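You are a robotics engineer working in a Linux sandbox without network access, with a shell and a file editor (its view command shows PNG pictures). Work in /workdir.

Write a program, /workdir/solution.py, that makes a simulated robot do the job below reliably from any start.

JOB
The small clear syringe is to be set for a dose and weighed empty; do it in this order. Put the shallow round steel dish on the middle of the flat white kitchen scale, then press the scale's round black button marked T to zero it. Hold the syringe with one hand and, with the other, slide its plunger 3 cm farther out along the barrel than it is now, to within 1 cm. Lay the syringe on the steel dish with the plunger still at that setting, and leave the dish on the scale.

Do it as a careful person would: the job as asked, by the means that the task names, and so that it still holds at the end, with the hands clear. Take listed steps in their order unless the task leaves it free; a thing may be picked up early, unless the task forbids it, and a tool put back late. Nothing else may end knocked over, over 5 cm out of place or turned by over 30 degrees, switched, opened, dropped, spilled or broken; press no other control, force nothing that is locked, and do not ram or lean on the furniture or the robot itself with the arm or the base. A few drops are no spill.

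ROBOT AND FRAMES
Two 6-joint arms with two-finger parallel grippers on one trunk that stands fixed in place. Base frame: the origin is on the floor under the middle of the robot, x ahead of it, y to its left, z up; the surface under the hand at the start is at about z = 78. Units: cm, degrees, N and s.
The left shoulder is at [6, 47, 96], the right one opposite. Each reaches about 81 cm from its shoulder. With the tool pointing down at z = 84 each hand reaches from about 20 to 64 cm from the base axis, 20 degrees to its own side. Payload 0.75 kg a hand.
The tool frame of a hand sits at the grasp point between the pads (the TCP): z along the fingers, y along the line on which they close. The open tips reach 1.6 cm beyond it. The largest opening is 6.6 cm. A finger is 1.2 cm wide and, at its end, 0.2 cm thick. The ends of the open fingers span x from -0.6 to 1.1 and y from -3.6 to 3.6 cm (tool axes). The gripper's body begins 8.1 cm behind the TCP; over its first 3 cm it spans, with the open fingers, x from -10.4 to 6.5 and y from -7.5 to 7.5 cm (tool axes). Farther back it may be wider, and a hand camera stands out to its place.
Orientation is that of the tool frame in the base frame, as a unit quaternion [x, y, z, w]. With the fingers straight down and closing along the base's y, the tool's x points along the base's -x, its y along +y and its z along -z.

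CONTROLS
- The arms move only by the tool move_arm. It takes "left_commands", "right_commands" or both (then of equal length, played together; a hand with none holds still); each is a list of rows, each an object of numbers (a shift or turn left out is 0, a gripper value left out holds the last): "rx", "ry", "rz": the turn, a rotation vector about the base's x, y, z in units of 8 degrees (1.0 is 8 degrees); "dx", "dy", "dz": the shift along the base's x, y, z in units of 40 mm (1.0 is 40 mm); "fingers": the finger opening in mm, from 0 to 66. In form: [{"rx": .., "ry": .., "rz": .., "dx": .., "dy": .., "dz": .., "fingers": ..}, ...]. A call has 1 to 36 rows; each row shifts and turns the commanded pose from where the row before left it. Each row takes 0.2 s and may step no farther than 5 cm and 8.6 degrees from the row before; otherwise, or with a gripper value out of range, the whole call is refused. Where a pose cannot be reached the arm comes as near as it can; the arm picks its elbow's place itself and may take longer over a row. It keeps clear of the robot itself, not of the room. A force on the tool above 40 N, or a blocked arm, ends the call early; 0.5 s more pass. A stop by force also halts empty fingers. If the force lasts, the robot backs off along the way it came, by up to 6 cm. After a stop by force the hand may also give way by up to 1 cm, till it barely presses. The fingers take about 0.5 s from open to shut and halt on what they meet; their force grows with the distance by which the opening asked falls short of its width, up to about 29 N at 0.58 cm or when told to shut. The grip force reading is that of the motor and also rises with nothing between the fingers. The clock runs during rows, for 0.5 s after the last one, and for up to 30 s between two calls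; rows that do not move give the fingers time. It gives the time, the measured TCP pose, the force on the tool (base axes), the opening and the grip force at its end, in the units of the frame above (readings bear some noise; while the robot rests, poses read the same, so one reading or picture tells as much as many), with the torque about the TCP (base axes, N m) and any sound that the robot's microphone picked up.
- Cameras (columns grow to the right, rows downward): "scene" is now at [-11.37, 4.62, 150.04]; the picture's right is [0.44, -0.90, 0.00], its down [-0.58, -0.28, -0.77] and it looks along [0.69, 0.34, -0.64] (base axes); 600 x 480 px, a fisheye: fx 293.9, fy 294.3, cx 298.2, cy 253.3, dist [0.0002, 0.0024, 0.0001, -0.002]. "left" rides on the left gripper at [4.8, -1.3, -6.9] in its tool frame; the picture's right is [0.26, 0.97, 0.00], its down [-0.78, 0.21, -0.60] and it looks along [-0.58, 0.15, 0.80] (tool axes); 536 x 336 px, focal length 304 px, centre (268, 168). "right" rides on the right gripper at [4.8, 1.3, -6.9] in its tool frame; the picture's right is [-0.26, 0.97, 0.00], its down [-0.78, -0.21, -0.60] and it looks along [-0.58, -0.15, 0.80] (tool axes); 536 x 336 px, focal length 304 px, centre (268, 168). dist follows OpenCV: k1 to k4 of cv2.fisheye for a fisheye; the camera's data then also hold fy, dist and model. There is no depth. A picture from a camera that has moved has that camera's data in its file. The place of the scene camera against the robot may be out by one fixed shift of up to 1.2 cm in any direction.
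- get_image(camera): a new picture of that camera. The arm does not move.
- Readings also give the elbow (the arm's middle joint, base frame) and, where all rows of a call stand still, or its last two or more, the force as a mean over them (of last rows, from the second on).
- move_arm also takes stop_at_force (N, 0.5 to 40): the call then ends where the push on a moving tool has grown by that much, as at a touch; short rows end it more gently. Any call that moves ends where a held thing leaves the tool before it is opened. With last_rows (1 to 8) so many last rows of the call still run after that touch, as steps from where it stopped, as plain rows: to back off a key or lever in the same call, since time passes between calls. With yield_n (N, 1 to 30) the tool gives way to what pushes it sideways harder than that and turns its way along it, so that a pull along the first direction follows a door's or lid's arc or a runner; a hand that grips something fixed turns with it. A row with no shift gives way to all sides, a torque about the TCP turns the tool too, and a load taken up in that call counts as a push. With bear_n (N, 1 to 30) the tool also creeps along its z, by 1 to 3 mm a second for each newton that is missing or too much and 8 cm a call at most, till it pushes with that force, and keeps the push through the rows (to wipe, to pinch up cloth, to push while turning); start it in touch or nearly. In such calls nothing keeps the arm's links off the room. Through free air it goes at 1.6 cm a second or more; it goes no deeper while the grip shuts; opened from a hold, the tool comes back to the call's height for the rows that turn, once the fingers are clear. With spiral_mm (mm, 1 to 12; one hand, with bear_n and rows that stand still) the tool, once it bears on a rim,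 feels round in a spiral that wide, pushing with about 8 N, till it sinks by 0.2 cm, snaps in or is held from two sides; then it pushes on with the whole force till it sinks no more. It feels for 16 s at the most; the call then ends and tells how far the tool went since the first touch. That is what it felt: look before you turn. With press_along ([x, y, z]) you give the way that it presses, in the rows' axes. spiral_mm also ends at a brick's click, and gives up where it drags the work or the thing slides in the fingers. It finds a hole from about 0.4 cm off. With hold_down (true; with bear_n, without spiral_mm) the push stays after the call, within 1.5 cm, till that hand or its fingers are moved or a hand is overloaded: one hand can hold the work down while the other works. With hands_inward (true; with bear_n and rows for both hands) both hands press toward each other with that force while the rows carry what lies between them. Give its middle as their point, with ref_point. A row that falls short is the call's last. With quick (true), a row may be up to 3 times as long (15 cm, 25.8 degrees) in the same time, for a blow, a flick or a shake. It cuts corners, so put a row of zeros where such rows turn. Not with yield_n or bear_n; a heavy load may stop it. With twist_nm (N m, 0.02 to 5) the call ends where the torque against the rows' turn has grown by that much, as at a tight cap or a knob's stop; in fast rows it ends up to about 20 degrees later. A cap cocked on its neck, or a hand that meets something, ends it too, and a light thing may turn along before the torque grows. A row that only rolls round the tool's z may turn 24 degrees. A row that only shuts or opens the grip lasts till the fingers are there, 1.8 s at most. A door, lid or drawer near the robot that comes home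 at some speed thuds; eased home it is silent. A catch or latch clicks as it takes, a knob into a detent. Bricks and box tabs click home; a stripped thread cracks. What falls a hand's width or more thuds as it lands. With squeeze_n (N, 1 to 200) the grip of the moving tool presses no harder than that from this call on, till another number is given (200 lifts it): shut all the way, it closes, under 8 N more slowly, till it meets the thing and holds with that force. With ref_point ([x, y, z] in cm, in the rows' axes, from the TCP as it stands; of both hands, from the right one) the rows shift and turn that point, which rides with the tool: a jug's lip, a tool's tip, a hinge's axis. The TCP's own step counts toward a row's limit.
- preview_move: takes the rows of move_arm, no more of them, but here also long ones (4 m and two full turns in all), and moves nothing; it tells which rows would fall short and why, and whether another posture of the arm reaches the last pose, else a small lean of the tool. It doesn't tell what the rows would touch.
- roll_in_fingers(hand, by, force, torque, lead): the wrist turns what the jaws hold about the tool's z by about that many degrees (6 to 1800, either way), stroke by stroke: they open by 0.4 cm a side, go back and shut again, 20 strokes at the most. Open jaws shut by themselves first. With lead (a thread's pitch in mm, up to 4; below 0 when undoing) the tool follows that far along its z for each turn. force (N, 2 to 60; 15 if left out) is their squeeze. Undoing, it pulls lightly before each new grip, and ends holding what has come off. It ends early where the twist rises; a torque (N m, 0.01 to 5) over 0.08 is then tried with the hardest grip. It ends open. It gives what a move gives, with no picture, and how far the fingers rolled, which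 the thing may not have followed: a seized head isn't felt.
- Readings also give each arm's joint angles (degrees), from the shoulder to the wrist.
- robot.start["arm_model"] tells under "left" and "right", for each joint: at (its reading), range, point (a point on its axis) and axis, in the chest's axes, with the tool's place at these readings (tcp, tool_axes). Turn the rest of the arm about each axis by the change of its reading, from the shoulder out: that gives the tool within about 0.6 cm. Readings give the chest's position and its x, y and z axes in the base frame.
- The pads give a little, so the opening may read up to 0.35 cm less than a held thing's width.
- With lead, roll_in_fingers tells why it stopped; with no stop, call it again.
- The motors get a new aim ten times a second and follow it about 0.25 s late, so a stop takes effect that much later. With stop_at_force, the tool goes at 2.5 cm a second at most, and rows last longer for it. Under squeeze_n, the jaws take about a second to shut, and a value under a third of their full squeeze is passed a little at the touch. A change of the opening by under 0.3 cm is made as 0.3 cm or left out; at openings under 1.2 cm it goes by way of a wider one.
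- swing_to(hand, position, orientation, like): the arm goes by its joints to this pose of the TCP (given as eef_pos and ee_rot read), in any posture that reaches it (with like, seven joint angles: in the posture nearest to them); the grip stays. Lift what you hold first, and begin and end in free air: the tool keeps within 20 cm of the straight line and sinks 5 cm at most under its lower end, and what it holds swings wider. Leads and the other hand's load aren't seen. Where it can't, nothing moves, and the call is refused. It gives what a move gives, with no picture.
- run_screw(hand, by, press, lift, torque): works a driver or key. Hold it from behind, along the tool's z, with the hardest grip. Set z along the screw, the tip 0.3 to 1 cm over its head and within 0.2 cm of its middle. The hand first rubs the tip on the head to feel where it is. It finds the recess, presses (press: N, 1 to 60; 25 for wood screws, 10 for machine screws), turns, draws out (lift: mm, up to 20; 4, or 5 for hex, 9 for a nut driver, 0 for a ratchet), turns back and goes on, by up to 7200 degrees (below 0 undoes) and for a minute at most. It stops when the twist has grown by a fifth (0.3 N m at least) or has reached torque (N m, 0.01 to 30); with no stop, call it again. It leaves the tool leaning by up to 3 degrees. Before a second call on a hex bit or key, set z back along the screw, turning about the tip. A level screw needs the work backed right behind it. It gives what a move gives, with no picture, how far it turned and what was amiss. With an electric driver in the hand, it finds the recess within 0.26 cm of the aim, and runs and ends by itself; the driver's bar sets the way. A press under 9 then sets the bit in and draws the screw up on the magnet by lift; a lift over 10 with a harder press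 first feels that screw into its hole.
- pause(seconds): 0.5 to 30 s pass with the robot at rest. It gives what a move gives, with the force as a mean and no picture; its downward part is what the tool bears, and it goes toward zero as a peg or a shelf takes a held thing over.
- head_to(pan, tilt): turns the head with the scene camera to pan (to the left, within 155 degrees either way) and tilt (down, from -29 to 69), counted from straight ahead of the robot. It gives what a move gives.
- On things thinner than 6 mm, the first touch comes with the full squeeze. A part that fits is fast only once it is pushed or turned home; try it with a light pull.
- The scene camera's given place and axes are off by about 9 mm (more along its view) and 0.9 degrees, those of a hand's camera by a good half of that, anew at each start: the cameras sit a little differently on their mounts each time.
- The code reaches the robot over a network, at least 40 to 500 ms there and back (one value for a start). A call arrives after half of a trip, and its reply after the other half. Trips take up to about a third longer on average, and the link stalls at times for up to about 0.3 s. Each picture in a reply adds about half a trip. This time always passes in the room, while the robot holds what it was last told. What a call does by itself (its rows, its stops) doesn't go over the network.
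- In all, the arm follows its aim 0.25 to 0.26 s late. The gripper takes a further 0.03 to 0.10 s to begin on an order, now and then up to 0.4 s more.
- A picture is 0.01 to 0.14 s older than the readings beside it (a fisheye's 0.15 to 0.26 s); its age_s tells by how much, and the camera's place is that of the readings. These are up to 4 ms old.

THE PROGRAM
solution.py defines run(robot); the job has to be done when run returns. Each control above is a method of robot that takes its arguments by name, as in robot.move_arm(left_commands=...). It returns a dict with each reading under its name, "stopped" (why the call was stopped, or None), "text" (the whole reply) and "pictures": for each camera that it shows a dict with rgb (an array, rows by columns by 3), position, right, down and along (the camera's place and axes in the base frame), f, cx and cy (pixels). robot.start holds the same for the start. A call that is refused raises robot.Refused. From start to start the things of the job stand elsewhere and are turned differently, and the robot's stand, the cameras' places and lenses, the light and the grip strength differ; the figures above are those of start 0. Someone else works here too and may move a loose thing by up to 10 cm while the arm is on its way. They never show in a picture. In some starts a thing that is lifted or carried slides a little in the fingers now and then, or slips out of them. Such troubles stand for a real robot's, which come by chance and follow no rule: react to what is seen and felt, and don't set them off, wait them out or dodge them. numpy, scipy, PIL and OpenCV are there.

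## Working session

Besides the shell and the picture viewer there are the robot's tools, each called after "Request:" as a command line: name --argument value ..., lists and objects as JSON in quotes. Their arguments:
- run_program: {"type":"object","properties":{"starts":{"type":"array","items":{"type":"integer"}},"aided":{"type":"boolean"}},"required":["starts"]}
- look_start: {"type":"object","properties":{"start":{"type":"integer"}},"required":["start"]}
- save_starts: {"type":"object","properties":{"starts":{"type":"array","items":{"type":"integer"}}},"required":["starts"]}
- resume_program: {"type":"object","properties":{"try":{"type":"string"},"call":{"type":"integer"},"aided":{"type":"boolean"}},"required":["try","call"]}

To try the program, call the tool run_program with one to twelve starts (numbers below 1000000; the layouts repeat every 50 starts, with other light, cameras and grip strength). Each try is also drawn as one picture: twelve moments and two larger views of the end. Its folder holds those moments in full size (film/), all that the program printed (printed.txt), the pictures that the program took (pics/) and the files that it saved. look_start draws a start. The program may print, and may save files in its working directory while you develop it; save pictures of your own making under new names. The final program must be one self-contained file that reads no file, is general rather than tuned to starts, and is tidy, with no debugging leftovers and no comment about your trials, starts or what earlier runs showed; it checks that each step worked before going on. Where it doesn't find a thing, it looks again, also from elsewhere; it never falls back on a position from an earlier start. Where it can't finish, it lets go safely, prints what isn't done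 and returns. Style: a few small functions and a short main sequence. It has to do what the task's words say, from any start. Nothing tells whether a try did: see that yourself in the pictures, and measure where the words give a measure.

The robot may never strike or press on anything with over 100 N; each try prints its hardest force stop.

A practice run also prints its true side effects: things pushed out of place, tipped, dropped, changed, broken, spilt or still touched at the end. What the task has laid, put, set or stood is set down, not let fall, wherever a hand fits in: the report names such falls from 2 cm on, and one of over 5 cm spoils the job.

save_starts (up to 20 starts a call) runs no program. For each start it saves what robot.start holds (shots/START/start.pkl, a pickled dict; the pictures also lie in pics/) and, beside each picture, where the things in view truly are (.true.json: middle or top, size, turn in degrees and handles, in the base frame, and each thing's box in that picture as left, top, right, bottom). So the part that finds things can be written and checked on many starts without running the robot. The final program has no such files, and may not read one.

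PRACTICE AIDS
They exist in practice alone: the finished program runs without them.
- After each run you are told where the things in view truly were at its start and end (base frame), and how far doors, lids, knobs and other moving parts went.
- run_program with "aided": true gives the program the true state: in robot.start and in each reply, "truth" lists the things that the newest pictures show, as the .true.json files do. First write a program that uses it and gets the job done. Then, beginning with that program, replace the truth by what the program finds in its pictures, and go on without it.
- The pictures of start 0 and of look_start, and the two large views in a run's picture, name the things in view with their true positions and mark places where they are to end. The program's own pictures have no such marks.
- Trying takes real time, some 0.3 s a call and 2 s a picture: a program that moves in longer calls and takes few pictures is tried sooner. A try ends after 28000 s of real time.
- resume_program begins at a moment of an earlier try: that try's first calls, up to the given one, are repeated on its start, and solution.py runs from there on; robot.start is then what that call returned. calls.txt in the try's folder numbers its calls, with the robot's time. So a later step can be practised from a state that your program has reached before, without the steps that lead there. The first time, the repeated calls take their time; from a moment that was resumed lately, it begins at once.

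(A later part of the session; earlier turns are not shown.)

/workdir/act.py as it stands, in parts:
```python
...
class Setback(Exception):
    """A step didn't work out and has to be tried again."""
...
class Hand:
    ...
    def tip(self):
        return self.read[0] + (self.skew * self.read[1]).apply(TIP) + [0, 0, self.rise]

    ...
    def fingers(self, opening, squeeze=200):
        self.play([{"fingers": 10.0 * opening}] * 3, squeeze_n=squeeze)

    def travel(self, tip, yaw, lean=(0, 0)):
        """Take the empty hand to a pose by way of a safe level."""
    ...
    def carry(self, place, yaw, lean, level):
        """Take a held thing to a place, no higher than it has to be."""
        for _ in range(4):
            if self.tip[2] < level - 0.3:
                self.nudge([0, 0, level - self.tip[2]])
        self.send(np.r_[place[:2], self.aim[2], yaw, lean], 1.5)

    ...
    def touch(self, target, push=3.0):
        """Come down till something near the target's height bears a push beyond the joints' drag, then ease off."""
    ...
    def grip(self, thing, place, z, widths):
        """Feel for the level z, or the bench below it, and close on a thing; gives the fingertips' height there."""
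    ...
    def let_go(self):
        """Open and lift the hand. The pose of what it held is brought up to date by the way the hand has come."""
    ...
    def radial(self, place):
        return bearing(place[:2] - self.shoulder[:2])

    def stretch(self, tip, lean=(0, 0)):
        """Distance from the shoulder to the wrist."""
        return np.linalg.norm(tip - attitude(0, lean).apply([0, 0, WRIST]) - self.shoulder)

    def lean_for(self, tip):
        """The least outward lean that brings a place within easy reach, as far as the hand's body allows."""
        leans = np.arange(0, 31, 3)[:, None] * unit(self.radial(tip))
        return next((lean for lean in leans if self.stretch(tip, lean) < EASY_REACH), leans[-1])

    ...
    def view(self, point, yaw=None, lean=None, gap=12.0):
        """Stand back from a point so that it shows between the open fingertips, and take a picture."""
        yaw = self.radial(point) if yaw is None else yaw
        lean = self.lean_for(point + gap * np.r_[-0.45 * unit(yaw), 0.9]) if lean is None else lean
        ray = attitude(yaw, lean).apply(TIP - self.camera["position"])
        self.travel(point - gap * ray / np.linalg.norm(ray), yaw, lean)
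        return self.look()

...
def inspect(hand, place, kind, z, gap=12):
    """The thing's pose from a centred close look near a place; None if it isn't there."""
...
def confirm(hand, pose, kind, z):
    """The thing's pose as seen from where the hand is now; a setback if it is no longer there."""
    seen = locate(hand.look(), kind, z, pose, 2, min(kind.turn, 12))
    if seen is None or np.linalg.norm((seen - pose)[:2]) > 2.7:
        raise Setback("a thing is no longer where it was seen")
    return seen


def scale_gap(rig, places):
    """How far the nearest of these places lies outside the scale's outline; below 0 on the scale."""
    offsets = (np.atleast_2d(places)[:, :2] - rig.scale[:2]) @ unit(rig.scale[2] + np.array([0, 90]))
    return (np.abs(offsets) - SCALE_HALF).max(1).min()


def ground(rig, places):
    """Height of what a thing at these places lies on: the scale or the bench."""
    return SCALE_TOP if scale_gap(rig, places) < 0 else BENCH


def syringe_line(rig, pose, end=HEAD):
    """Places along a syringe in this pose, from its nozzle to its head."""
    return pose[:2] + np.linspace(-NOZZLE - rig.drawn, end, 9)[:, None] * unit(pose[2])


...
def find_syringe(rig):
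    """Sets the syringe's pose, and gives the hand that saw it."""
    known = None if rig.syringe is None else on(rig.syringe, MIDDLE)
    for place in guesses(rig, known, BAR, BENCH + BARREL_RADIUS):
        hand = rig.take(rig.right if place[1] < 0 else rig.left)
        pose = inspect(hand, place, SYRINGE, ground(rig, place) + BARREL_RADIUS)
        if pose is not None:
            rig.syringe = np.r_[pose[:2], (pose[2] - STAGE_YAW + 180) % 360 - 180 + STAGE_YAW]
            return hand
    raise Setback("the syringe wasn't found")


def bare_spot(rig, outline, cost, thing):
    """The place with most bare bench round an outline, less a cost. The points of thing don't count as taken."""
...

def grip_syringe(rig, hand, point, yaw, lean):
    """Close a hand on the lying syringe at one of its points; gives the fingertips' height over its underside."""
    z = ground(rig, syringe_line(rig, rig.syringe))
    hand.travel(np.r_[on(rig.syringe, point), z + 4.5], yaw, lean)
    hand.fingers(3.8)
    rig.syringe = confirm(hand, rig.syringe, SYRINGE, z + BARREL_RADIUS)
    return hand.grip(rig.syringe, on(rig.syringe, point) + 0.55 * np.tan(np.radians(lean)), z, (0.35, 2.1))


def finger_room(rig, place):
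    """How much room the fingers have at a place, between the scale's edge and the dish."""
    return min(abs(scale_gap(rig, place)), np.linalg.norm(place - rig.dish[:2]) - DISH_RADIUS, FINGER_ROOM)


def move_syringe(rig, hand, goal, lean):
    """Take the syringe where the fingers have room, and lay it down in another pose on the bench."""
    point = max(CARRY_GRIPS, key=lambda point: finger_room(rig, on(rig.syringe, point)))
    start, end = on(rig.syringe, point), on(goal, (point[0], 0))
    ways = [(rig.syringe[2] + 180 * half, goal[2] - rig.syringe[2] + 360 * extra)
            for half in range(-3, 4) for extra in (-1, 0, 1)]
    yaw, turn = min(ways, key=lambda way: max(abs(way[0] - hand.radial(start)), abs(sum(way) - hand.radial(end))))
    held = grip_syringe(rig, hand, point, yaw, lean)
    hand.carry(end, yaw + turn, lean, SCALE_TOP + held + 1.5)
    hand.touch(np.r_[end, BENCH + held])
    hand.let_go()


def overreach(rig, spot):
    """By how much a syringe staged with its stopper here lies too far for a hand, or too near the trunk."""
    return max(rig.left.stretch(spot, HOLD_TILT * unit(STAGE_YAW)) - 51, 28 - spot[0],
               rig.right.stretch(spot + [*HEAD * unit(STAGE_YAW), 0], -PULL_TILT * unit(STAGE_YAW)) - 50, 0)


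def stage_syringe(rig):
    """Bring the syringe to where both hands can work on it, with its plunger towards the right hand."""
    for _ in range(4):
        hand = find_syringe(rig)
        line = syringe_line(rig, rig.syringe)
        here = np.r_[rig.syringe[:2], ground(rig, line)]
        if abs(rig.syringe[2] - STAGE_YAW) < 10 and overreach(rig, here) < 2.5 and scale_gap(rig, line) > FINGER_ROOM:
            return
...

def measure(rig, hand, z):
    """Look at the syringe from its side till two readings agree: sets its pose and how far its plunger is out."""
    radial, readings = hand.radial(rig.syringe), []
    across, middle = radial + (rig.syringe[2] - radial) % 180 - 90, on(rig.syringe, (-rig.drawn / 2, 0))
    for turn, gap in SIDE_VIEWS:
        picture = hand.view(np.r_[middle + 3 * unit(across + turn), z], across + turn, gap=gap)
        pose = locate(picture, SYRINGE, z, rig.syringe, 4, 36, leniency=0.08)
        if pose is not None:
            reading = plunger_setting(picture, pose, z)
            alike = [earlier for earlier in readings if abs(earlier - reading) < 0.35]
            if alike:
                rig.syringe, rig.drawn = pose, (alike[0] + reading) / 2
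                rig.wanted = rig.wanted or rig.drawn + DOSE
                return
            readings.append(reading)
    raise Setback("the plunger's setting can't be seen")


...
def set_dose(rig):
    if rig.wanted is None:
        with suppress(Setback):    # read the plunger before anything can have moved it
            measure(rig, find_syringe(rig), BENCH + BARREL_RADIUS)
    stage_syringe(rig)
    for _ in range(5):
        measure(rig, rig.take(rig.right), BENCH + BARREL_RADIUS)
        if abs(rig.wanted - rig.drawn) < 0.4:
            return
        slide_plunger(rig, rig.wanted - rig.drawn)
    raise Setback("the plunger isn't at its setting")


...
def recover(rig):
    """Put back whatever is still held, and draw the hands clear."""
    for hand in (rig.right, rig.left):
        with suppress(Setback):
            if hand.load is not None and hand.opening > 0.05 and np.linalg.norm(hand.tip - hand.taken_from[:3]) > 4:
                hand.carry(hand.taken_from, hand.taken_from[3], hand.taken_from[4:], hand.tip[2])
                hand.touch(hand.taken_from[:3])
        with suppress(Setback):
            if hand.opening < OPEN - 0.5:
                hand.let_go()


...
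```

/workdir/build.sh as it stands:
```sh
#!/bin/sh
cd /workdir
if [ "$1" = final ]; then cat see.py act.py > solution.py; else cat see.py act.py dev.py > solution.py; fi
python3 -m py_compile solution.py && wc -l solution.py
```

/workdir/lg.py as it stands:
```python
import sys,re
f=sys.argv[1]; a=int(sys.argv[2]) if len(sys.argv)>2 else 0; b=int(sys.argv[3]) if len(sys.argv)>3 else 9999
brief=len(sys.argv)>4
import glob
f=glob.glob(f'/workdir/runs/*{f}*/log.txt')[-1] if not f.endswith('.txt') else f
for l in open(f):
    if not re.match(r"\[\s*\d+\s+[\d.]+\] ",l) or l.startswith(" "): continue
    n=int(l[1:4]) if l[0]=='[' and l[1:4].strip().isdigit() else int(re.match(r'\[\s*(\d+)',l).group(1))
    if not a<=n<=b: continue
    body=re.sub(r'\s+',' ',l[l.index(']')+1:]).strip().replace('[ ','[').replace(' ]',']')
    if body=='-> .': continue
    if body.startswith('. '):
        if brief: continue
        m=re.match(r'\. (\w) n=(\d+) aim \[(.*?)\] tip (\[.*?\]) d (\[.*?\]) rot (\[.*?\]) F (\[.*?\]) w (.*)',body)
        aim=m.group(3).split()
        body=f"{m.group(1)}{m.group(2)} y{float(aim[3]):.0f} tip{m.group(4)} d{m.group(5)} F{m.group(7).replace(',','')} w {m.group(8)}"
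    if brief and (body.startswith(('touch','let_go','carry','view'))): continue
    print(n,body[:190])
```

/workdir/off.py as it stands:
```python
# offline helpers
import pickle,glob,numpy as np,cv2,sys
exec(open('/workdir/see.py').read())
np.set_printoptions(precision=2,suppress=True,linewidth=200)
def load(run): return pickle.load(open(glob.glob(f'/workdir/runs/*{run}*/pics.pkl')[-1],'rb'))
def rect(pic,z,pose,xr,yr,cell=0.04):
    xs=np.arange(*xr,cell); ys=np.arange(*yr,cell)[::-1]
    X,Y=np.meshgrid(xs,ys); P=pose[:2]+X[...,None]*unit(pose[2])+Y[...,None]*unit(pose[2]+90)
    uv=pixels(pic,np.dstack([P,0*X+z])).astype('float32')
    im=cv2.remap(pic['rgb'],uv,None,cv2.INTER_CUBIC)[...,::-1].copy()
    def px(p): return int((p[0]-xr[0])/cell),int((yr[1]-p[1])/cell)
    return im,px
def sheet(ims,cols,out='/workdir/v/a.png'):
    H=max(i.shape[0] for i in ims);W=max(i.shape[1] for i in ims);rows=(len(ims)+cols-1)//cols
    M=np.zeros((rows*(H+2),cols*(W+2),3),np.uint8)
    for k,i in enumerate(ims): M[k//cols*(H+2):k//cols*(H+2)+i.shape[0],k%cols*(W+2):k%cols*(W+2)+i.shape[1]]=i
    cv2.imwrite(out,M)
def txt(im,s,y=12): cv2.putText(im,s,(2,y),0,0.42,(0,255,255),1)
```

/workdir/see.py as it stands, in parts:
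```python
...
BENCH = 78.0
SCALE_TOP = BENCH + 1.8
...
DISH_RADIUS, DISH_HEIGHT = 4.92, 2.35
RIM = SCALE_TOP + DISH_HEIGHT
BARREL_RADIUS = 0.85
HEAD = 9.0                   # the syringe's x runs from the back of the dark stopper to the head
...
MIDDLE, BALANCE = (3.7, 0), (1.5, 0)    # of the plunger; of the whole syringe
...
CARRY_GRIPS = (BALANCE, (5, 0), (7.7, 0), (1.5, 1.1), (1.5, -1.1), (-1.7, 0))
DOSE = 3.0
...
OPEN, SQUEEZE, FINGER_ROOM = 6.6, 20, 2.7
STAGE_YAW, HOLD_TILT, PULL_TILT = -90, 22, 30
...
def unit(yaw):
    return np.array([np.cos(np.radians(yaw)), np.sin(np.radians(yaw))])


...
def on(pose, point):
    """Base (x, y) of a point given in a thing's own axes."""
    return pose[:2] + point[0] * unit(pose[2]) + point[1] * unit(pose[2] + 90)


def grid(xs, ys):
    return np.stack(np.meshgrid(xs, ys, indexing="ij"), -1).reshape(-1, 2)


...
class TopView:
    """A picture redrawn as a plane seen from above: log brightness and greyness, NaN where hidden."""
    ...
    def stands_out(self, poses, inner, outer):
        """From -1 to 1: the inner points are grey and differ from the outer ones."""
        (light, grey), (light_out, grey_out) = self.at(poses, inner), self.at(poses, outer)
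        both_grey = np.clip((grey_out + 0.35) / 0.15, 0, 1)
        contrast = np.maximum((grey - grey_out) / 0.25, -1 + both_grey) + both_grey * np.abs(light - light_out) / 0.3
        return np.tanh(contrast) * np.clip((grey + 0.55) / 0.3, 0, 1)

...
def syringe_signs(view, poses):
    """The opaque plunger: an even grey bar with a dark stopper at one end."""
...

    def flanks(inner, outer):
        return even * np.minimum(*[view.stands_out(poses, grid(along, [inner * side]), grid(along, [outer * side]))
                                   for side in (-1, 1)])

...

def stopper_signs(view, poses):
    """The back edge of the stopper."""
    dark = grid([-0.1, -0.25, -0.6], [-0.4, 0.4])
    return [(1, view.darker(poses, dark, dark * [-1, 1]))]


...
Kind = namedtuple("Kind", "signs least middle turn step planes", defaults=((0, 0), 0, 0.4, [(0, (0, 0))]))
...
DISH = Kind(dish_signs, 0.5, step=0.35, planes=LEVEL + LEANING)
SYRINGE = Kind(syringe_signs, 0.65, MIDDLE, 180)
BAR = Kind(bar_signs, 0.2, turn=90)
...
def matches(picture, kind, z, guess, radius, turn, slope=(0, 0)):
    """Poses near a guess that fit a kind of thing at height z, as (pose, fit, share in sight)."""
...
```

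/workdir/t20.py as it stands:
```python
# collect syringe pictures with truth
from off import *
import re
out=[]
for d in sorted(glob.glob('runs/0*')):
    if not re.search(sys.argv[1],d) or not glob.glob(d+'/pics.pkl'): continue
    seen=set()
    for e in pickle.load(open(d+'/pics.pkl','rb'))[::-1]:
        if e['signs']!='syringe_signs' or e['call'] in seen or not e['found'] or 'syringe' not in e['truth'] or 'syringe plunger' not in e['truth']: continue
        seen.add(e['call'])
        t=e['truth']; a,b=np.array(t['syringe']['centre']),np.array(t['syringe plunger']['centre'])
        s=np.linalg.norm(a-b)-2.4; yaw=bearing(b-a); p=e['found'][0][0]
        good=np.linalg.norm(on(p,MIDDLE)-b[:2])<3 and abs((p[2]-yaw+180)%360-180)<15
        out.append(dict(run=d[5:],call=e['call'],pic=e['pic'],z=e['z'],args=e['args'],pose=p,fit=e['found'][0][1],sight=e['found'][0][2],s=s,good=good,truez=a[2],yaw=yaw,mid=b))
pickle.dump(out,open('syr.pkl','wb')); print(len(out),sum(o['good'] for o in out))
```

```bash
cd /workdir; grep -n "truth kitchen scale \[" runs/022_start116/log.txt | awk '{print $1,$2,$3,$7,$8,$9,$10}' | sed 's/.*:\[//' | head -20; python3 lg.py 022_start116 287 310 | grep -v 'tare button' | cut -c1-170 | uniq | head -40; python3 lg.py 022_start105 330 368 b | grep -v 'tare button' | cut -c1-190 | uniq | head -40
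```

```text
 22 24.9] [40.0, 17.0, 78.9] 180.0
 63 82.0] [40.0, 17.0, 78.9] 180.0
 86 109.5] [40.0, 17.0, 78.9] 180.0
211 264.0] truth 17.0, 78.9] 180.0 
240 308.2] truth 17.0, 78.9] 180.0 
306 385.6] truth 19.5, 78.9] -172.0 
361 455.1] truth 19.5, 78.9] -172.0 
404 511.7] truth 19.5, 78.9] -172.0 
509 637.6] truth 19.5, 78.9] -172.0 
541 683.4] truth 19.5, 78.9] -172.0 
604 761.5] truth 19.5, 78.9] -172.0 
642 813.7] truth 19.5, 78.9] -172.0 
718 914.2] truth 19.5, 78.9] -172.0 
824 1048.2] truth 19.5, 78.9] -172.0 
287 l1 y-90 tip[25.3 -7.74 78.84] d[0.01 0.35 0.53] F[-10.1 26.4 0.7] w 1.09 18.8
287 SETBACK the left hand didn't get to its place
287 recover .
287 carry left [40.79 2.8 77.99 -54.04 0. 0.] -54.04 [0. 0.] 78.84
288 l13 y-54 tip[39.49 2.51 78.01] d[-1.3 -0.29 -0.3] F[0.0 -6.3 -1.7] w 1.09 18.3
288 touch left [40.79 2.8 77.99]
289 l2 y-54 tip[41.84 3.19 79.06] d[-0.26 0.11 0.75] F[-17.0 19.3 2.4] w 1.05 17.9
290 l2 y-54 tip[41.04 3.14 78.34] d[-0.01 0.45 0.03] F[10.3 -11.9 1.6] w 1.05 17.5
291 l1 y-54 tip[40.72 2.87 78.34] d[-0.09 0.52 0.03] F[-6.9 10.9 -0.1] w 1.05 17.1
292 l2 y-54 tip[40.71 2.79 78.37] d[-0.12 0.47 0.31] F[-11.2 16.1 1.4] w 1.05 17.1
293 l2 y-54 tip[40.76 2.77 78.37] d[-0.11 0.44 0.56] F[-8.7 11.3 3.4] w 1.05 17.1
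294 l2 y-54 tip[40.83 2.69 78.36] d[-0.05 0.36 0.8] F[-9.1 12.1 3.8] w 1.05 18.2
295 l2 y-54 tip[40.91 2.63 78.28] d[0.04 0.25 0.97] F[-1.6 4.0 4.6] w 1.05 17.6
296 l2 y-54 tip[40.92 2.57 78.11] d[0.1 0.12 1.05] F[3.0 -3.3 6.6] w 1.05 17.8
297 l2 y-54 tip[40.93 2.58 78.] d[0.11 0.13 1.19] F[2.0 -0.6 8.6] w 1.05 17.2
298 l3 y-54 tip[40.9 2.6 78.01] d[0.07 0.16 0.11] F[11.6 -14.7 0.8] w 1.05 17.2
298 -> 78.00
298 let_go left
299 l3 y-54 tip[40.46 2.29 78.04] d[-0.36 -0.16 0.14] F[-0.1 -1.6 0.9] w 3.23 0.0
300 l6 y-54 tip[40.48 2.9 83.93] d[-0.35 0.45 -1.96] F[0.4 -0.9 -7.8] w 3.25 0.0
301 l3 y-54 tip[40.61 2.95 84.11] d[-0.22 0.5 -1.78] F[10.9 -14.0 -5.1] w 6.55 0.1
301 lies_on_dish .
301 find_scale .
301 view left [40.2 17.02 79.8] gap=24
302 l2 y-54 tip[40.69 2.82 86.95] d[-0.14 0.38 -2.05] F[1.0 -0.1 -7.7] w 6.55 0.1
303 l9 y-41 tip[30.31 21.61 101.09] d[0.36 -0.38 0.17] F[9.7 -10.5 2.4] w 6.55 0.0
304 locate scale_signs z=79.80 r=8 [([42.92, 19.6, 98.74], 0.96, 0.92, 0.0), ([35.3, 17.2, 51.58], 0.7, 0.74, 0.0)] 0.2s
304 view left [42.92 19.6 79.8] gap=24
305 l1 y-37 tip[32.26 23.72 101.31] d[-0.03 -0. 0.39] F[-5.8 4.1 -6.6] w 6.55 0.1
306 locate scale_signs z=79.80 r=8 [([42.94, 19.64, 98.65], 0.96, 0.92, 0.0), ([37.23, 17.21, 61.89], 0.73, 0.73, 0.0)] 0.2s
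306 locate scale_signs z=79.80 r=1 [([42.95, 19.65, 98.62], 0.96, 0.92, 0.0)] 0.0s
306 truth kitchen scale [42.6, 19.5, 78.9] -172.0
306 shows_zero .
306 view left [41.66 28.15 79.8] 32.14 gap=10
307 l10 y32 tip[38.6 24.49 89.86] d[0.15 -0.16 1.26] F[0.7 -1.0 6.8] w 6.55 0.0
308 view left [41.66 28.15 79.8] 2.14 gap=10
309 l5 y2 tip[37.13 26.84 88.58] d[0. 0.12 -0.02] F[12.7 -8.3 -1.9] w 6.55 0.0
310 -> True
310 -> False
310 set_dose .
331 locate scale_signs z=79.80 r=5 [([44.62, 13.82, 90.28], 0.9, 1.0, 0.0), ([44.24, 16.94, 89.39], 0.45, 1.0, 0.0)] 0.1s
331 -> [32. -5.]
331 move_syringe . right [32. -5. -90.] [0. 0.]
331 grip_syringe . right (1.50, 0) -0.11 [0. 0.]
334 confirm right [34.13 -30.73 -0.11] syringe_signs 78.85
335 locate syringe_signs z=78.85 r=2 [([35.83, -30.92, 3.13], 0.68, 1.0, 0.0), ([33.6, -31.26, 5.76], 0.57, 0.97, 0.0)] 0.1s
335 -> [35.83 -30.92 3.13]
335 truth screw dish [45.7, 11.3, 81.0] -159.0
335 truth syringe [47.0, 12.4, 82.9] -112.0
335 truth syringe plunger [44.6, 6.3, 82.6] None
335 grip right [35.83 -30.92 3.13] [37.32 -30.83] 78.00 (0.35, 2.10)
348 -> 77.98
349 SETBACK the right hand didn't close on the thing
349 recover .
352 set_dose .
352 stage_syringe .
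352 find_syringe .
355 locate syringe_signs z=78.85 r=8 [([37.04, -30.63, -1.17], 0.66, 1.0, 0.0), ([46.61, -30.57, -178.52], 0.62, 1.0, 0.0)] 0.5s
355 locate syringe_signs z=78.85 r=1 [([37.05, -30.64, -1.1], 0.66, 1.0, 0.0)] 0.0s
355 -> right
355 truth syringe [47.0, 12.4, 82.9] -112.0
355 truth syringe plunger [44.6, 6.3, 82.6] None
355 bare_spot . . cost .
359 locate scale_signs z=79.80 r=5 [([44.6, 13.83, 90.29], 0.9, 1.0, 0.0), ([48.05, 13.74, 87.59], 0.51, 1.0, 0.0)] 0.1s
359 -> [32. -5.]
359 move_syringe . right [32. -5. -90.] [0. 0.]
359 grip_syringe . right (1.50, 0) -1.10 [0. 0.]
362 confirm right [37.05 -30.64 -1.1] syringe_signs 78.85
363 locate syringe_signs z=78.85 r=2 NONE [([39.02, -30.43, -3.3], 0.61, 1.0, 0.0)] 0.1s
363 SETBACK a thing is no longer where it was seen
363 recover .
368 lies_on_dish .
368 find_scale .
```

```bash
cd /workdir; python3 t20.py '01[2-9]_|02._'; cat > t36.py <<'E'
from off import *
D=pickle.load(open('syr.pkl','rb'))
for r in (8,1,2,4):
  for name,sel in (('bench',lambda e:e['good'] and e['truez']<79.2),('scale',lambda e:e['good'] and 79.2<=e['truez']<82.2),('dish',lambda e:e['good'] and e['truez']>=82.2 and e['z']>82),('dish wrong z',lambda e:e['good'] and e['truez']>=82.2 and e['z']<82),('false',lambda e:not e['good'])):
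    v=np.sort([e['fit'] for e in D if e['args'][1]==r and sel(e)])
    if len(v): print(r,name,len(v),'low',v[:8],'median',np.median(v).round(2),'high',v[-8:] if name=='false' else '')
for e in D:
    if not e['good'] and e['fit']>0.63 and e['args'][1]==8: print(e['run'],e['call'],e['pose'],round(e['fit'],2),round(e['sight'],2),e['mid'],round(e['yaw']))
E
python3 t36.py | cut -c1-200 | head -70
```

```text
1259 992
8 bench 22 low [0.74 0.76 0.76 0.78 0.8  0.81 0.82 0.82] median 0.84 high 
8 scale 3 low [0.69 0.72 0.85] median 0.72 high 
8 false 44 low [0.39 0.48 0.48 0.48 0.51 0.51 0.51 0.53] median 0.61 high [0.67 0.69 0.69 0.69 0.7  0.7  0.71 0.73]
1 bench 153 low [0.73 0.75 0.75 0.75 0.76 0.77 0.77 0.77] median 0.84 high 
1 scale 46 low [0.66 0.73 0.73 0.74 0.76 0.76 0.76 0.77] median 0.81 high 
1 dish wrong z 25 low [0.64 0.68 0.7  0.7  0.7  0.7  0.71 0.71] median 0.72 high 
1 false 28 low [0.55 0.55 0.65 0.65 0.65 0.65 0.66 0.66] median 0.67 high [0.74 0.75 0.81 0.81 0.81 0.82 0.82 0.83]
2 bench 153 low [0.78 0.78 0.81 0.82 0.83 0.84 0.84 0.85] median 0.93 high 
2 scale 39 low [0.56 0.75 0.75 0.76 0.76 0.78 0.78 0.79] median 0.85 high 
2 dish wrong z 21 low [0.63 0.63 0.63 0.64 0.64 0.64 0.65 0.65] median 0.65 high 
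2 false 83 low [0.56 0.57 0.6  0.6  0.61 0.61 0.61 0.61] median 0.89 high [0.95 0.95 0.95 0.95 0.95 0.95 0.96 0.99]
4 bench 362 low [0.72 0.74 0.75 0.75 0.77 0.77 0.78 0.78] median 0.92 high 
4 scale 69 low [0.49 0.77 0.77 0.78 0.78 0.78 0.78 0.78] median 0.94 high 
4 dish 99 low [0.58 0.59 0.6  0.62 0.63 0.63 0.64 0.65] median 0.76 high 
4 false 112 low [0.4  0.41 0.42 0.42 0.42 0.43 0.44 0.45] median 0.51 high [0.6  0.61 0.62 0.62 0.63 0.63 0.63 0.66]
012_start21 312 [38.48 -6.04 76.05] 0.7 1.0 [39.1 -3.4 79.7] -94
012_start27 375 [39.55 -2.2  82.55] 0.69 1.0 [39.7  1.3 79.7] -89
012_start29 310 [41.1  -3.46 87.73] 0.69 1.0 [39.9 -1.3 80.6] -89
013_start27 270 [39.92 -1.9  82.97] 0.71 1.0 [40.   1.5 79.7] -88
013_start30 233 [26.4  -7.13 79.92] 0.64 1.0 [27.2 -2.8 78.9] -98
013_start31 240 [40.47 -4.47 88.9 ] 0.73 1.0 [39.1 -1.6 80.6] -88
013_start32 281 [41.05 -0.59 94.85] 0.7 1.0 [40.9  1.5 78.9] -86
014_start32 296 [ 29.47 -17.21  90.4 ] 0.64 0.94 [45.6  1.3 79.7] -89
014_start33 244 [39.87 -2.77 78.78] 0.69 1.0 [39.6  1.2 79.7] -91
015_start37 248 [ 24.02 -12.78 -89.5 ] 0.65 1.0 [42.6  0.8 80.7] -60
015_start37 246 [  24.1    -9.7  -170.62] 0.67 0.54 [42.6  0.8 80.7] -60
015_start38 351 [ 24.98 -18.24  90.07] 0.67 0.94 [39.4  1.9 78.9] -41
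015_start38 349 [ 23.85  -9.77 155.54] 0.66 0.54 [39.4  1.9 78.9] -41
015_start39 296 [ 29.95  -8.97 -90.08] 0.66 0.94 [46.1  0.4 80.7] -63
015_start39 294 [  28.9    -7.6  -181.98] 0.66 0.56 [46.1  0.4 80.7] -63
022_start105 436 [ 36.99 -30.64  -0.94] 0.65 1.0 [44.6  6.3 82.6] -111
022_start105 412 [ 33.47 -30.76  -1.19] 0.65 1.0 [44.6  6.3 82.6] -111
022_start105 410 [ 28.55 -31.06   0.35] 0.66 1.0 [44.6  6.3 82.6] -111
022_start105 325 [ 33.41 -30.78  -1.25] 0.66 1.0 [44.6  6.3 82.6] -111
022_start105 323 [ 28.63 -30.98  -0.1 ] 0.66 1.0 [44.6  6.3 82.6] -111
```

```bash
cd /workdir; cat > t37.py <<'E'
from off import *
D=pickle.load(open('syr.pkl','rb')); ims=[]
want=[a.split(':') for a in sys.argv[1:]]
for e in D:
    if not any(r in e['run'] and int(c)==e['call'] for r,c in want): continue
    im,px=rect(e['pic'],e['z'],e['pose'],(-8,12),(-3,3),0.04)
    v=TopView(e['pic'],e['z'],e['pose'],15); s=[np.nanmean(x) for w,x in syringe_signs(v,e['pose'])]
    txt(im,f"{e['run']}:{e['call']} fit={e['fit']:.2f} "+' '.join('%.2f'%x for x in s),12); ims+=[im]
sheet(ims,2)
E
python3 t37.py 022_start105:436 022_start105:325 015_start37:248 015_start38:351 015_start39:296 014_start32:296 013_start31:240 013_start32:281 012_start21:312 014_start33:244
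```

```text
(no output)
```

View /workdir/v/a.png

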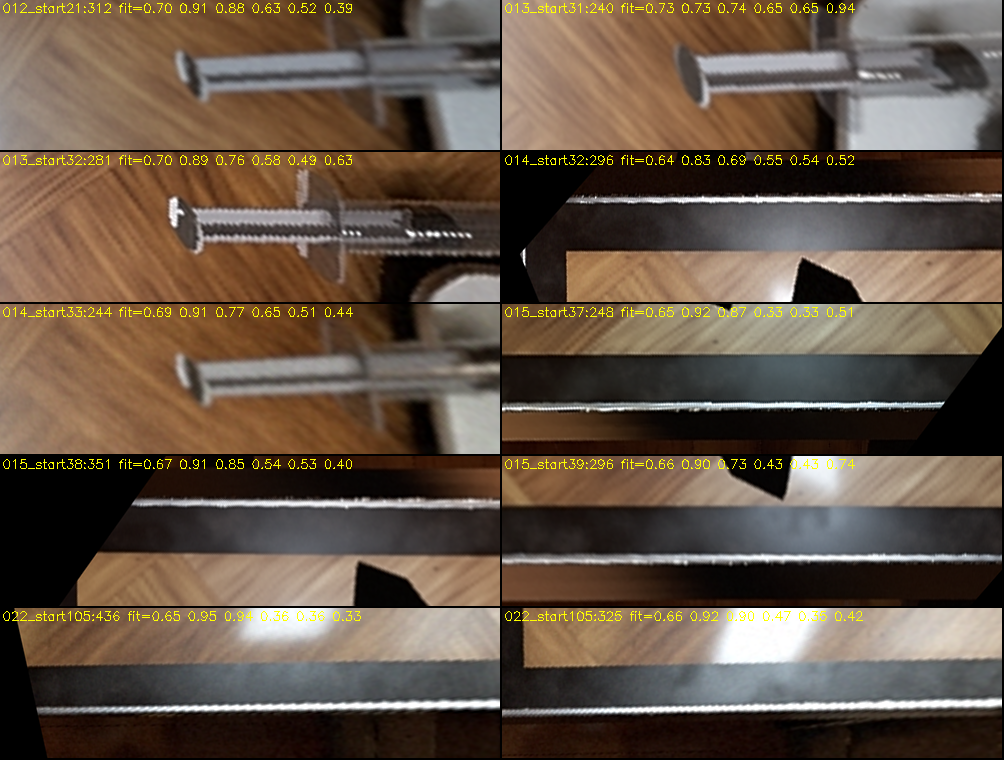

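```bash
cd /workdir; python3 - <<'E'
s=open('see.py').read()
old=s[s.index('    def flanks(inner, outer):'):s.index('def stopper_signs')]
new='''    def flanks(along, inner, outer):
        return np.minimum(*[view.stands_out(poses, grid(along, [inner * side]), grid(along, [outer * side]))
                            for side in (-1, 1)])

    runs_on = np.fmax(flanks(HEAD + np.linspace(1.2, 3, 4), 0.35, 1.3), 0)
    return [(0.25, even * flanks(along, 0.35, 1.3)), (0.25, even * flanks(along, 0.6, 0.95)), (0.15, behind),
            (0.2, np.minimum(behind, apart)), (0.15, head - runs_on)]


'''
s=s.replace(old,new)
open('see.py','w').write(s)
E
cat > t38.py <<'E'
from off import *
from multiprocessing import Pool
A=pickle.load(open('syr.pkl','rb'))
rng=np.random.default_rng(0)
D=[e for e in A if (e['args'][1]==8 and (not e['good'] and e['fit']>0.55 or e['good'])) or (e['args'][1]==1 and e['good'] and (e['fit']<0.78 or rng.random()<0.2)) or (e['args'][1] in (2,4) and e['good'] and e['fit']<0.72 and (e['truez']<82.2 or e['z']>82))]
def f(k):
    e=D[k]; a=e['args'] if e['args'][1]!=1 else (np.r_[on(e['pose'],MIDDLE)+[1,1],0],8,180)
    p,fit,s=max(matches(e['pic'],SYRINGE,e['z'],*a[:3]),key=lambda m:m[1]*np.sqrt(m[2]))
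    return fit,np.linalg.norm(on(p,MIDDLE)-e['mid'][:2])<3 and abs((p[2]-e['yaw']+180)%360-180)<15
if __name__=='__main__':
    R=Pool(2).map(f,range(len(D))); G={}
    for e,(fit,good) in zip(D,R):
        G.setdefault((e['args'][1] in (1,8),'bench' if e['truez']<79.2 else 'scale' if e['truez']<82.2 else 'dish' if e['z']>82 else 'dishz',bool(e['good']),bool(good)),[]).append((e['fit'],fit))
    for k in sorted(G):
        v=np.array(G[k]); o=np.argsort(v[:,1]); o=o[:8] if k[3] else o[-8:]
        print(k,len(v),'old',v[o,0],'new',v[o,1])
E
time OMP_NUM_THREADS=1 python3 t38.py
```

```text
(False, 'bench', True, True) 1 old [0.72] new [0.72]
(False, 'dish', True, False) 1 old [0.65] new [0.56]
(False, 'dish', True, True) 27 old [0.58 0.59 0.6  0.62 0.63 0.63 0.64 0.65] new [0.58 0.59 0.6  0.62 0.63 0.63 0.64 0.65]
(False, 'scale', True, True) 2 old [0.49 0.56] new [0.49 0.56]
(True, 'bench', False, False) 8 old [0.55 0.6  0.55 0.56 0.64 0.67 0.7  0.66] new [0.43 0.51 0.54 0.56 0.59 0.61 0.63 0.66]
(True, 'bench', True, True) 58 old [0.73 0.74 0.76 0.75 0.75 0.75 0.76 0.76] new [0.73 0.74 0.75 0.75 0.75 0.75 0.76 0.76]
(True, 'dishz', False, False) 5 old [0.66 0.66 0.66 0.65 0.65] new [0.56 0.57 0.57 0.6  0.6 ]
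(True, 'dishz', True, True) 19 old [0.64 0.68 0.71 0.7  0.71 0.71 0.72 0.7 ] new [0.64 0.67 0.69 0.69 0.69 0.69 0.7  0.7 ]
(True, 'scale', False, False) 18 old [0.62 0.69 0.65 0.66 0.7  0.71 0.69 0.67] new [0.62 0.64 0.66 0.66 0.66 0.67 0.67 0.67]
(True, 'scale', True, True) 20 old [0.66 0.69 0.73 0.74 0.72 0.73 0.76 0.76] new [0.66 0.69 0.69 0.71 0.72 0.73 0.76 0.76]
real	0m43.592s
user	1m20.677s
sys	0m2.240s
```

```bash
cd /workdir; cat > t39.py <<'E'
from off import *
A=pickle.load(open('syr.pkl','rb'))
for e in A:
    if e['args'][1]==8 and not e['good'] and e['fit']>0.63:
        p,fit,s=max(matches(e['pic'],SYRINGE,e['z'],*e['args'][:3]),key=lambda m:m[1]*np.sqrt(m[2]))
        print(e['run'],e['call'],'old',e['pose'],round(e['fit'],2),'new',p,round(fit,2),round(s,2),'true',e['mid'],round(e['yaw']),'z',e['z'])
E
OMP_NUM_THREADS=1 python3 t39.py
```

```text
012_start21 312 old [38.48 -6.04 76.05] 0.7 new [38.59 -6.02 77.42] 0.66 1.0 true [39.1 -3.4 79.7] -94 z 78.85
012_start27 375 old [39.55 -2.2  82.55] 0.69 new [39.55 -2.2  82.6 ] 0.67 1.0 true [39.7  1.3 79.7] -89 z 78.85
012_start29 310 old [41.1  -3.46 87.73] 0.69 new [41.11 -3.46 87.28] 0.61 1.0 true [39.9 -1.3 80.6] -89 z 78.85
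013_start27 270 old [39.92 -1.9  82.97] 0.71 new [39.92 -1.9  82.98] 0.67 1.0 true [40.   1.5 79.7] -88 z 78.85
013_start30 233 old [26.4  -7.13 79.92] 0.64 new [26.42 -7.14 80.5 ] 0.59 1.0 true [27.2 -2.8 78.9] -98 z 78.85
013_start31 240 old [40.47 -4.47 88.9 ] 0.73 new [40.35 -4.55 87.82] 0.59 1.0 true [39.1 -1.6 80.6] -88 z 78.85
013_start32 281 old [41.05 -0.59 94.85] 0.7 new [41.06 -0.22 95.95] 0.63 1.0 true [40.9  1.5 78.9] -86 z 78.85
014_start32 296 old [ 29.47 -17.21  90.4 ] 0.64 new [ 28.57  -9.53 -81.62] 0.55 0.98 true [45.6  1.3 79.7] -89 z 78.85
014_start33 244 old [39.87 -2.77 78.78] 0.69 new [39.91 -2.64 80.04] 0.64 1.0 true [39.6  1.2 79.7] -91 z 78.85
015_start37 248 old [ 24.02 -12.78 -89.5 ] 0.65 new [ 24.   -12.83 -89.22] 0.66 1.0 true [42.6  0.8 80.7] -60 z 78.85
015_start37 246 old [  24.1    -9.7  -170.62] 0.67 new [  24.1    -9.7  -170.62] 0.67 0.54 true [42.6  0.8 80.7] -60 z 78.85
015_start38 351 old [ 24.98 -18.24  90.07] 0.67 new [ 24.98 -10.17 -90.04] 0.61 0.94 true [39.4  1.9 78.9] -41 z 78.85
015_start38 349 old [ 23.85  -9.77 155.54] 0.66 new [ 23.85  -9.77 155.54] 0.66 0.54 true [39.4  1.9 78.9] -41 z 78.85
015_start39 296 old [ 29.95  -8.97 -90.08] 0.66 new [ 29.95 -10.98 -90.25] 0.58 0.94 true [46.1  0.4 80.7] -63 z 78.85
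015_start39 294 old [  28.9    -7.6  -181.98] 0.66 new [  28.9    -7.6  -181.98] 0.66 0.56 true [46.1  0.4 80.7] -63 z 78.85
022_start105 436 old [ 36.99 -30.64  -0.94] 0.65 new [ 37.07 -30.72   0.63] 0.6 1.0 true [44.6  6.3 82.6] -111 z 78.85
022_start105 412 old [ 33.47 -30.76  -1.19] 0.65 new [ 36.75 -31.52   6.69] 0.6 1.0 true [44.6  6.3 82.6] -111 z 78.85
022_start105 410 old [ 28.55 -31.06   0.35] 0.66 new [ 27.37 -31.65   7.12] 0.57 1.0 true [44.6  6.3 82.6] -111 z 78.85
022_start105 325 old [ 33.41 -30.78  -1.25] 0.66 new [  38.14  -31.56 -186.21] 0.56 1.0 true [44.6  6.3 82.6] -111 z 78.85
022_start105 323 old [ 28.63 -30.98  -0.1 ] 0.66 new [ 26.15 -31.62   6.65] 0.57 1.0 true [44.6  6.3 82.6] -111 z 78.85
```

```bash
cd /workdir; python3 - <<'E'
s=open('see.py').read()
s=s.replace("SYRINGE = Kind(syringe_signs, 0.65,","SYRINGE = Kind(syringe_signs, 0.68,")
open('see.py','w').write(s)
a=open('act.py').read()
a=a.replace("leniency=0.08)","leniency=0.11)")
a=a.replace('''def syringe_line(rig, pose, end=HEAD):''','''def syringe_height(rig, middle):
    """Height of the axis of a syringe whose plunger has its middle here."""
    on_rim = np.linalg.norm(middle - rig.dish[:2]) < DISH_RADIUS + 0.3
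    return (RIM if on_rim else ground(rig, middle)) + BARREL_RADIUS


def syringe_line(rig, pose, end=HEAD):''')
a=a.replace("pose = inspect(hand, place, SYRINGE, ground(rig, place) + BARREL_RADIUS)","pose = inspect(hand, place, SYRINGE, syringe_height(rig, place))")
old=a[a.index('def grip_syringe'):a.index('def measure(')]
new='''def grip_syringe(rig, hand, point, yaw, lean):
    """Close a hand on the lying syringe at one of its points; gives the fingertips' height over the ground."""
    z = ground(rig, syringe_line(rig, rig.syringe))
    axis = max(z + BARREL_RADIUS, syringe_height(rig, on(rig.syringe, MIDDLE)))
    hand.travel(np.r_[on(rig.syringe, point), axis + 3.65], yaw, lean)
    hand.fingers(3.8)
    rig.syringe = confirm(hand, rig.syringe, SYRINGE, axis)
    return hand.grip(rig.syringe, on(rig.syringe, point) + 0.55 * np.tan(np.radians(lean)), z, (0.35, 2.1))


def finger_room(rig, place):
    """How far a place lies from the scale's edge and the dish's wall, up to the room that the fingers need."""
    wall = abs(np.linalg.norm(place - rig.dish[:2]) - (DISH_RADIUS - 0.5)) - 0.5
    return min(abs(scale_gap(rig, place)), wall, FINGER_ROOM)


def overreach(rig, spot):
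    """By how much a syringe staged with its stopper here lies too far for a hand, or too near the trunk."""
    return max(rig.left.stretch(spot, HOLD_TILT * unit(STAGE_YAW)) - 51, 28 - spot[0],
               rig.right.stretch(spot + [*HEAD * unit(STAGE_YAW), 0], -PULL_TILT * unit(STAGE_YAW)) - 50, 0)


def move_syringe(rig, hand):
    """Take the syringe where the fingers have room, and lay it down on bare bench where it is easier to reach."""
    pose, line = rig.syringe, syringe_line(rig, rig.syringe)
    point = max(CARRY_GRIPS, key=lambda point: finger_room(rig, on(pose, point)))
    start = np.r_[on(pose, point), ground(rig, line)]
    lean = hand.lean_for(start)
    heading = pose[2] if lean.any() else STAGE_YAW    # a leaning hand only fetches it nearer
    along = np.r_[point[0] * unit(heading), 0]

    def cost(spot):
        reach = max(hand.stretch(spot + along) - 53, 0) + (0 if lean.any() else overreach(rig, spot))
        return reach + 0.05 * np.linalg.norm(spot + along - start)

    end = bare_spot(rig, syringe_line(rig, np.r_[0, 0, heading], HEAD + DOSE), cost, line) + along[:2]
    ways = [(pose[2] + 180 * half, heading - pose[2] + 360 * extra) for half in range(-3, 4) for extra in (-1, 0, 1)]
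    yaw, turn = min(ways, key=lambda way: max(abs(way[0] - hand.radial(start)), abs(sum(way) - hand.radial(end))))
    held = grip_syringe(rig, hand, point, yaw, lean)
    hand.carry(end, yaw + turn, lean, (SCALE_TOP if start[2] == BENCH else RIM) + held + 1.5)
    hand.touch(np.r_[end, BENCH + held])
    hand.let_go()


def stage_syringe(rig):
    """Bring the syringe to where both hands can work on it, with its plunger towards the right hand."""
    for _ in range(4):
        hand = find_syringe(rig)
        if (abs(rig.syringe[2] - STAGE_YAW) < 10 and overreach(rig, np.r_[rig.syringe[:2], BENCH]) < 2.5
                and scale_gap(rig, syringe_line(rig, rig.syringe)) > FINGER_ROOM):
            return
        move_syringe(rig, hand)
    raise Setback("the syringe doesn't lie where both hands reach it")


'''
a=a.replace(old,new)
old=a[a.index('            if hand.load is not None and hand.opening > 0.05'):a.index('        with suppress(Setback):\n            if hand.opening < OPEN')]
new='''            origin = hand.taken_from
            if hand.load is not None and hand.opening > 0.05 and np.linalg.norm(hand.tip - origin[:3]) > 4:
                hand.carry(origin, origin[3], origin[4:], max(hand.tip[2] + 1.5, origin[2] + 3.5))
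                hand.touch(origin[:3])
'''
a=a.replace(old,new)
open('act.py','w').write(a)
E
./build.sh; (echo "FR=(0.55,1.0)"; cat sdrop.py) >> solution.py
```

```text
1021 solution.py
```

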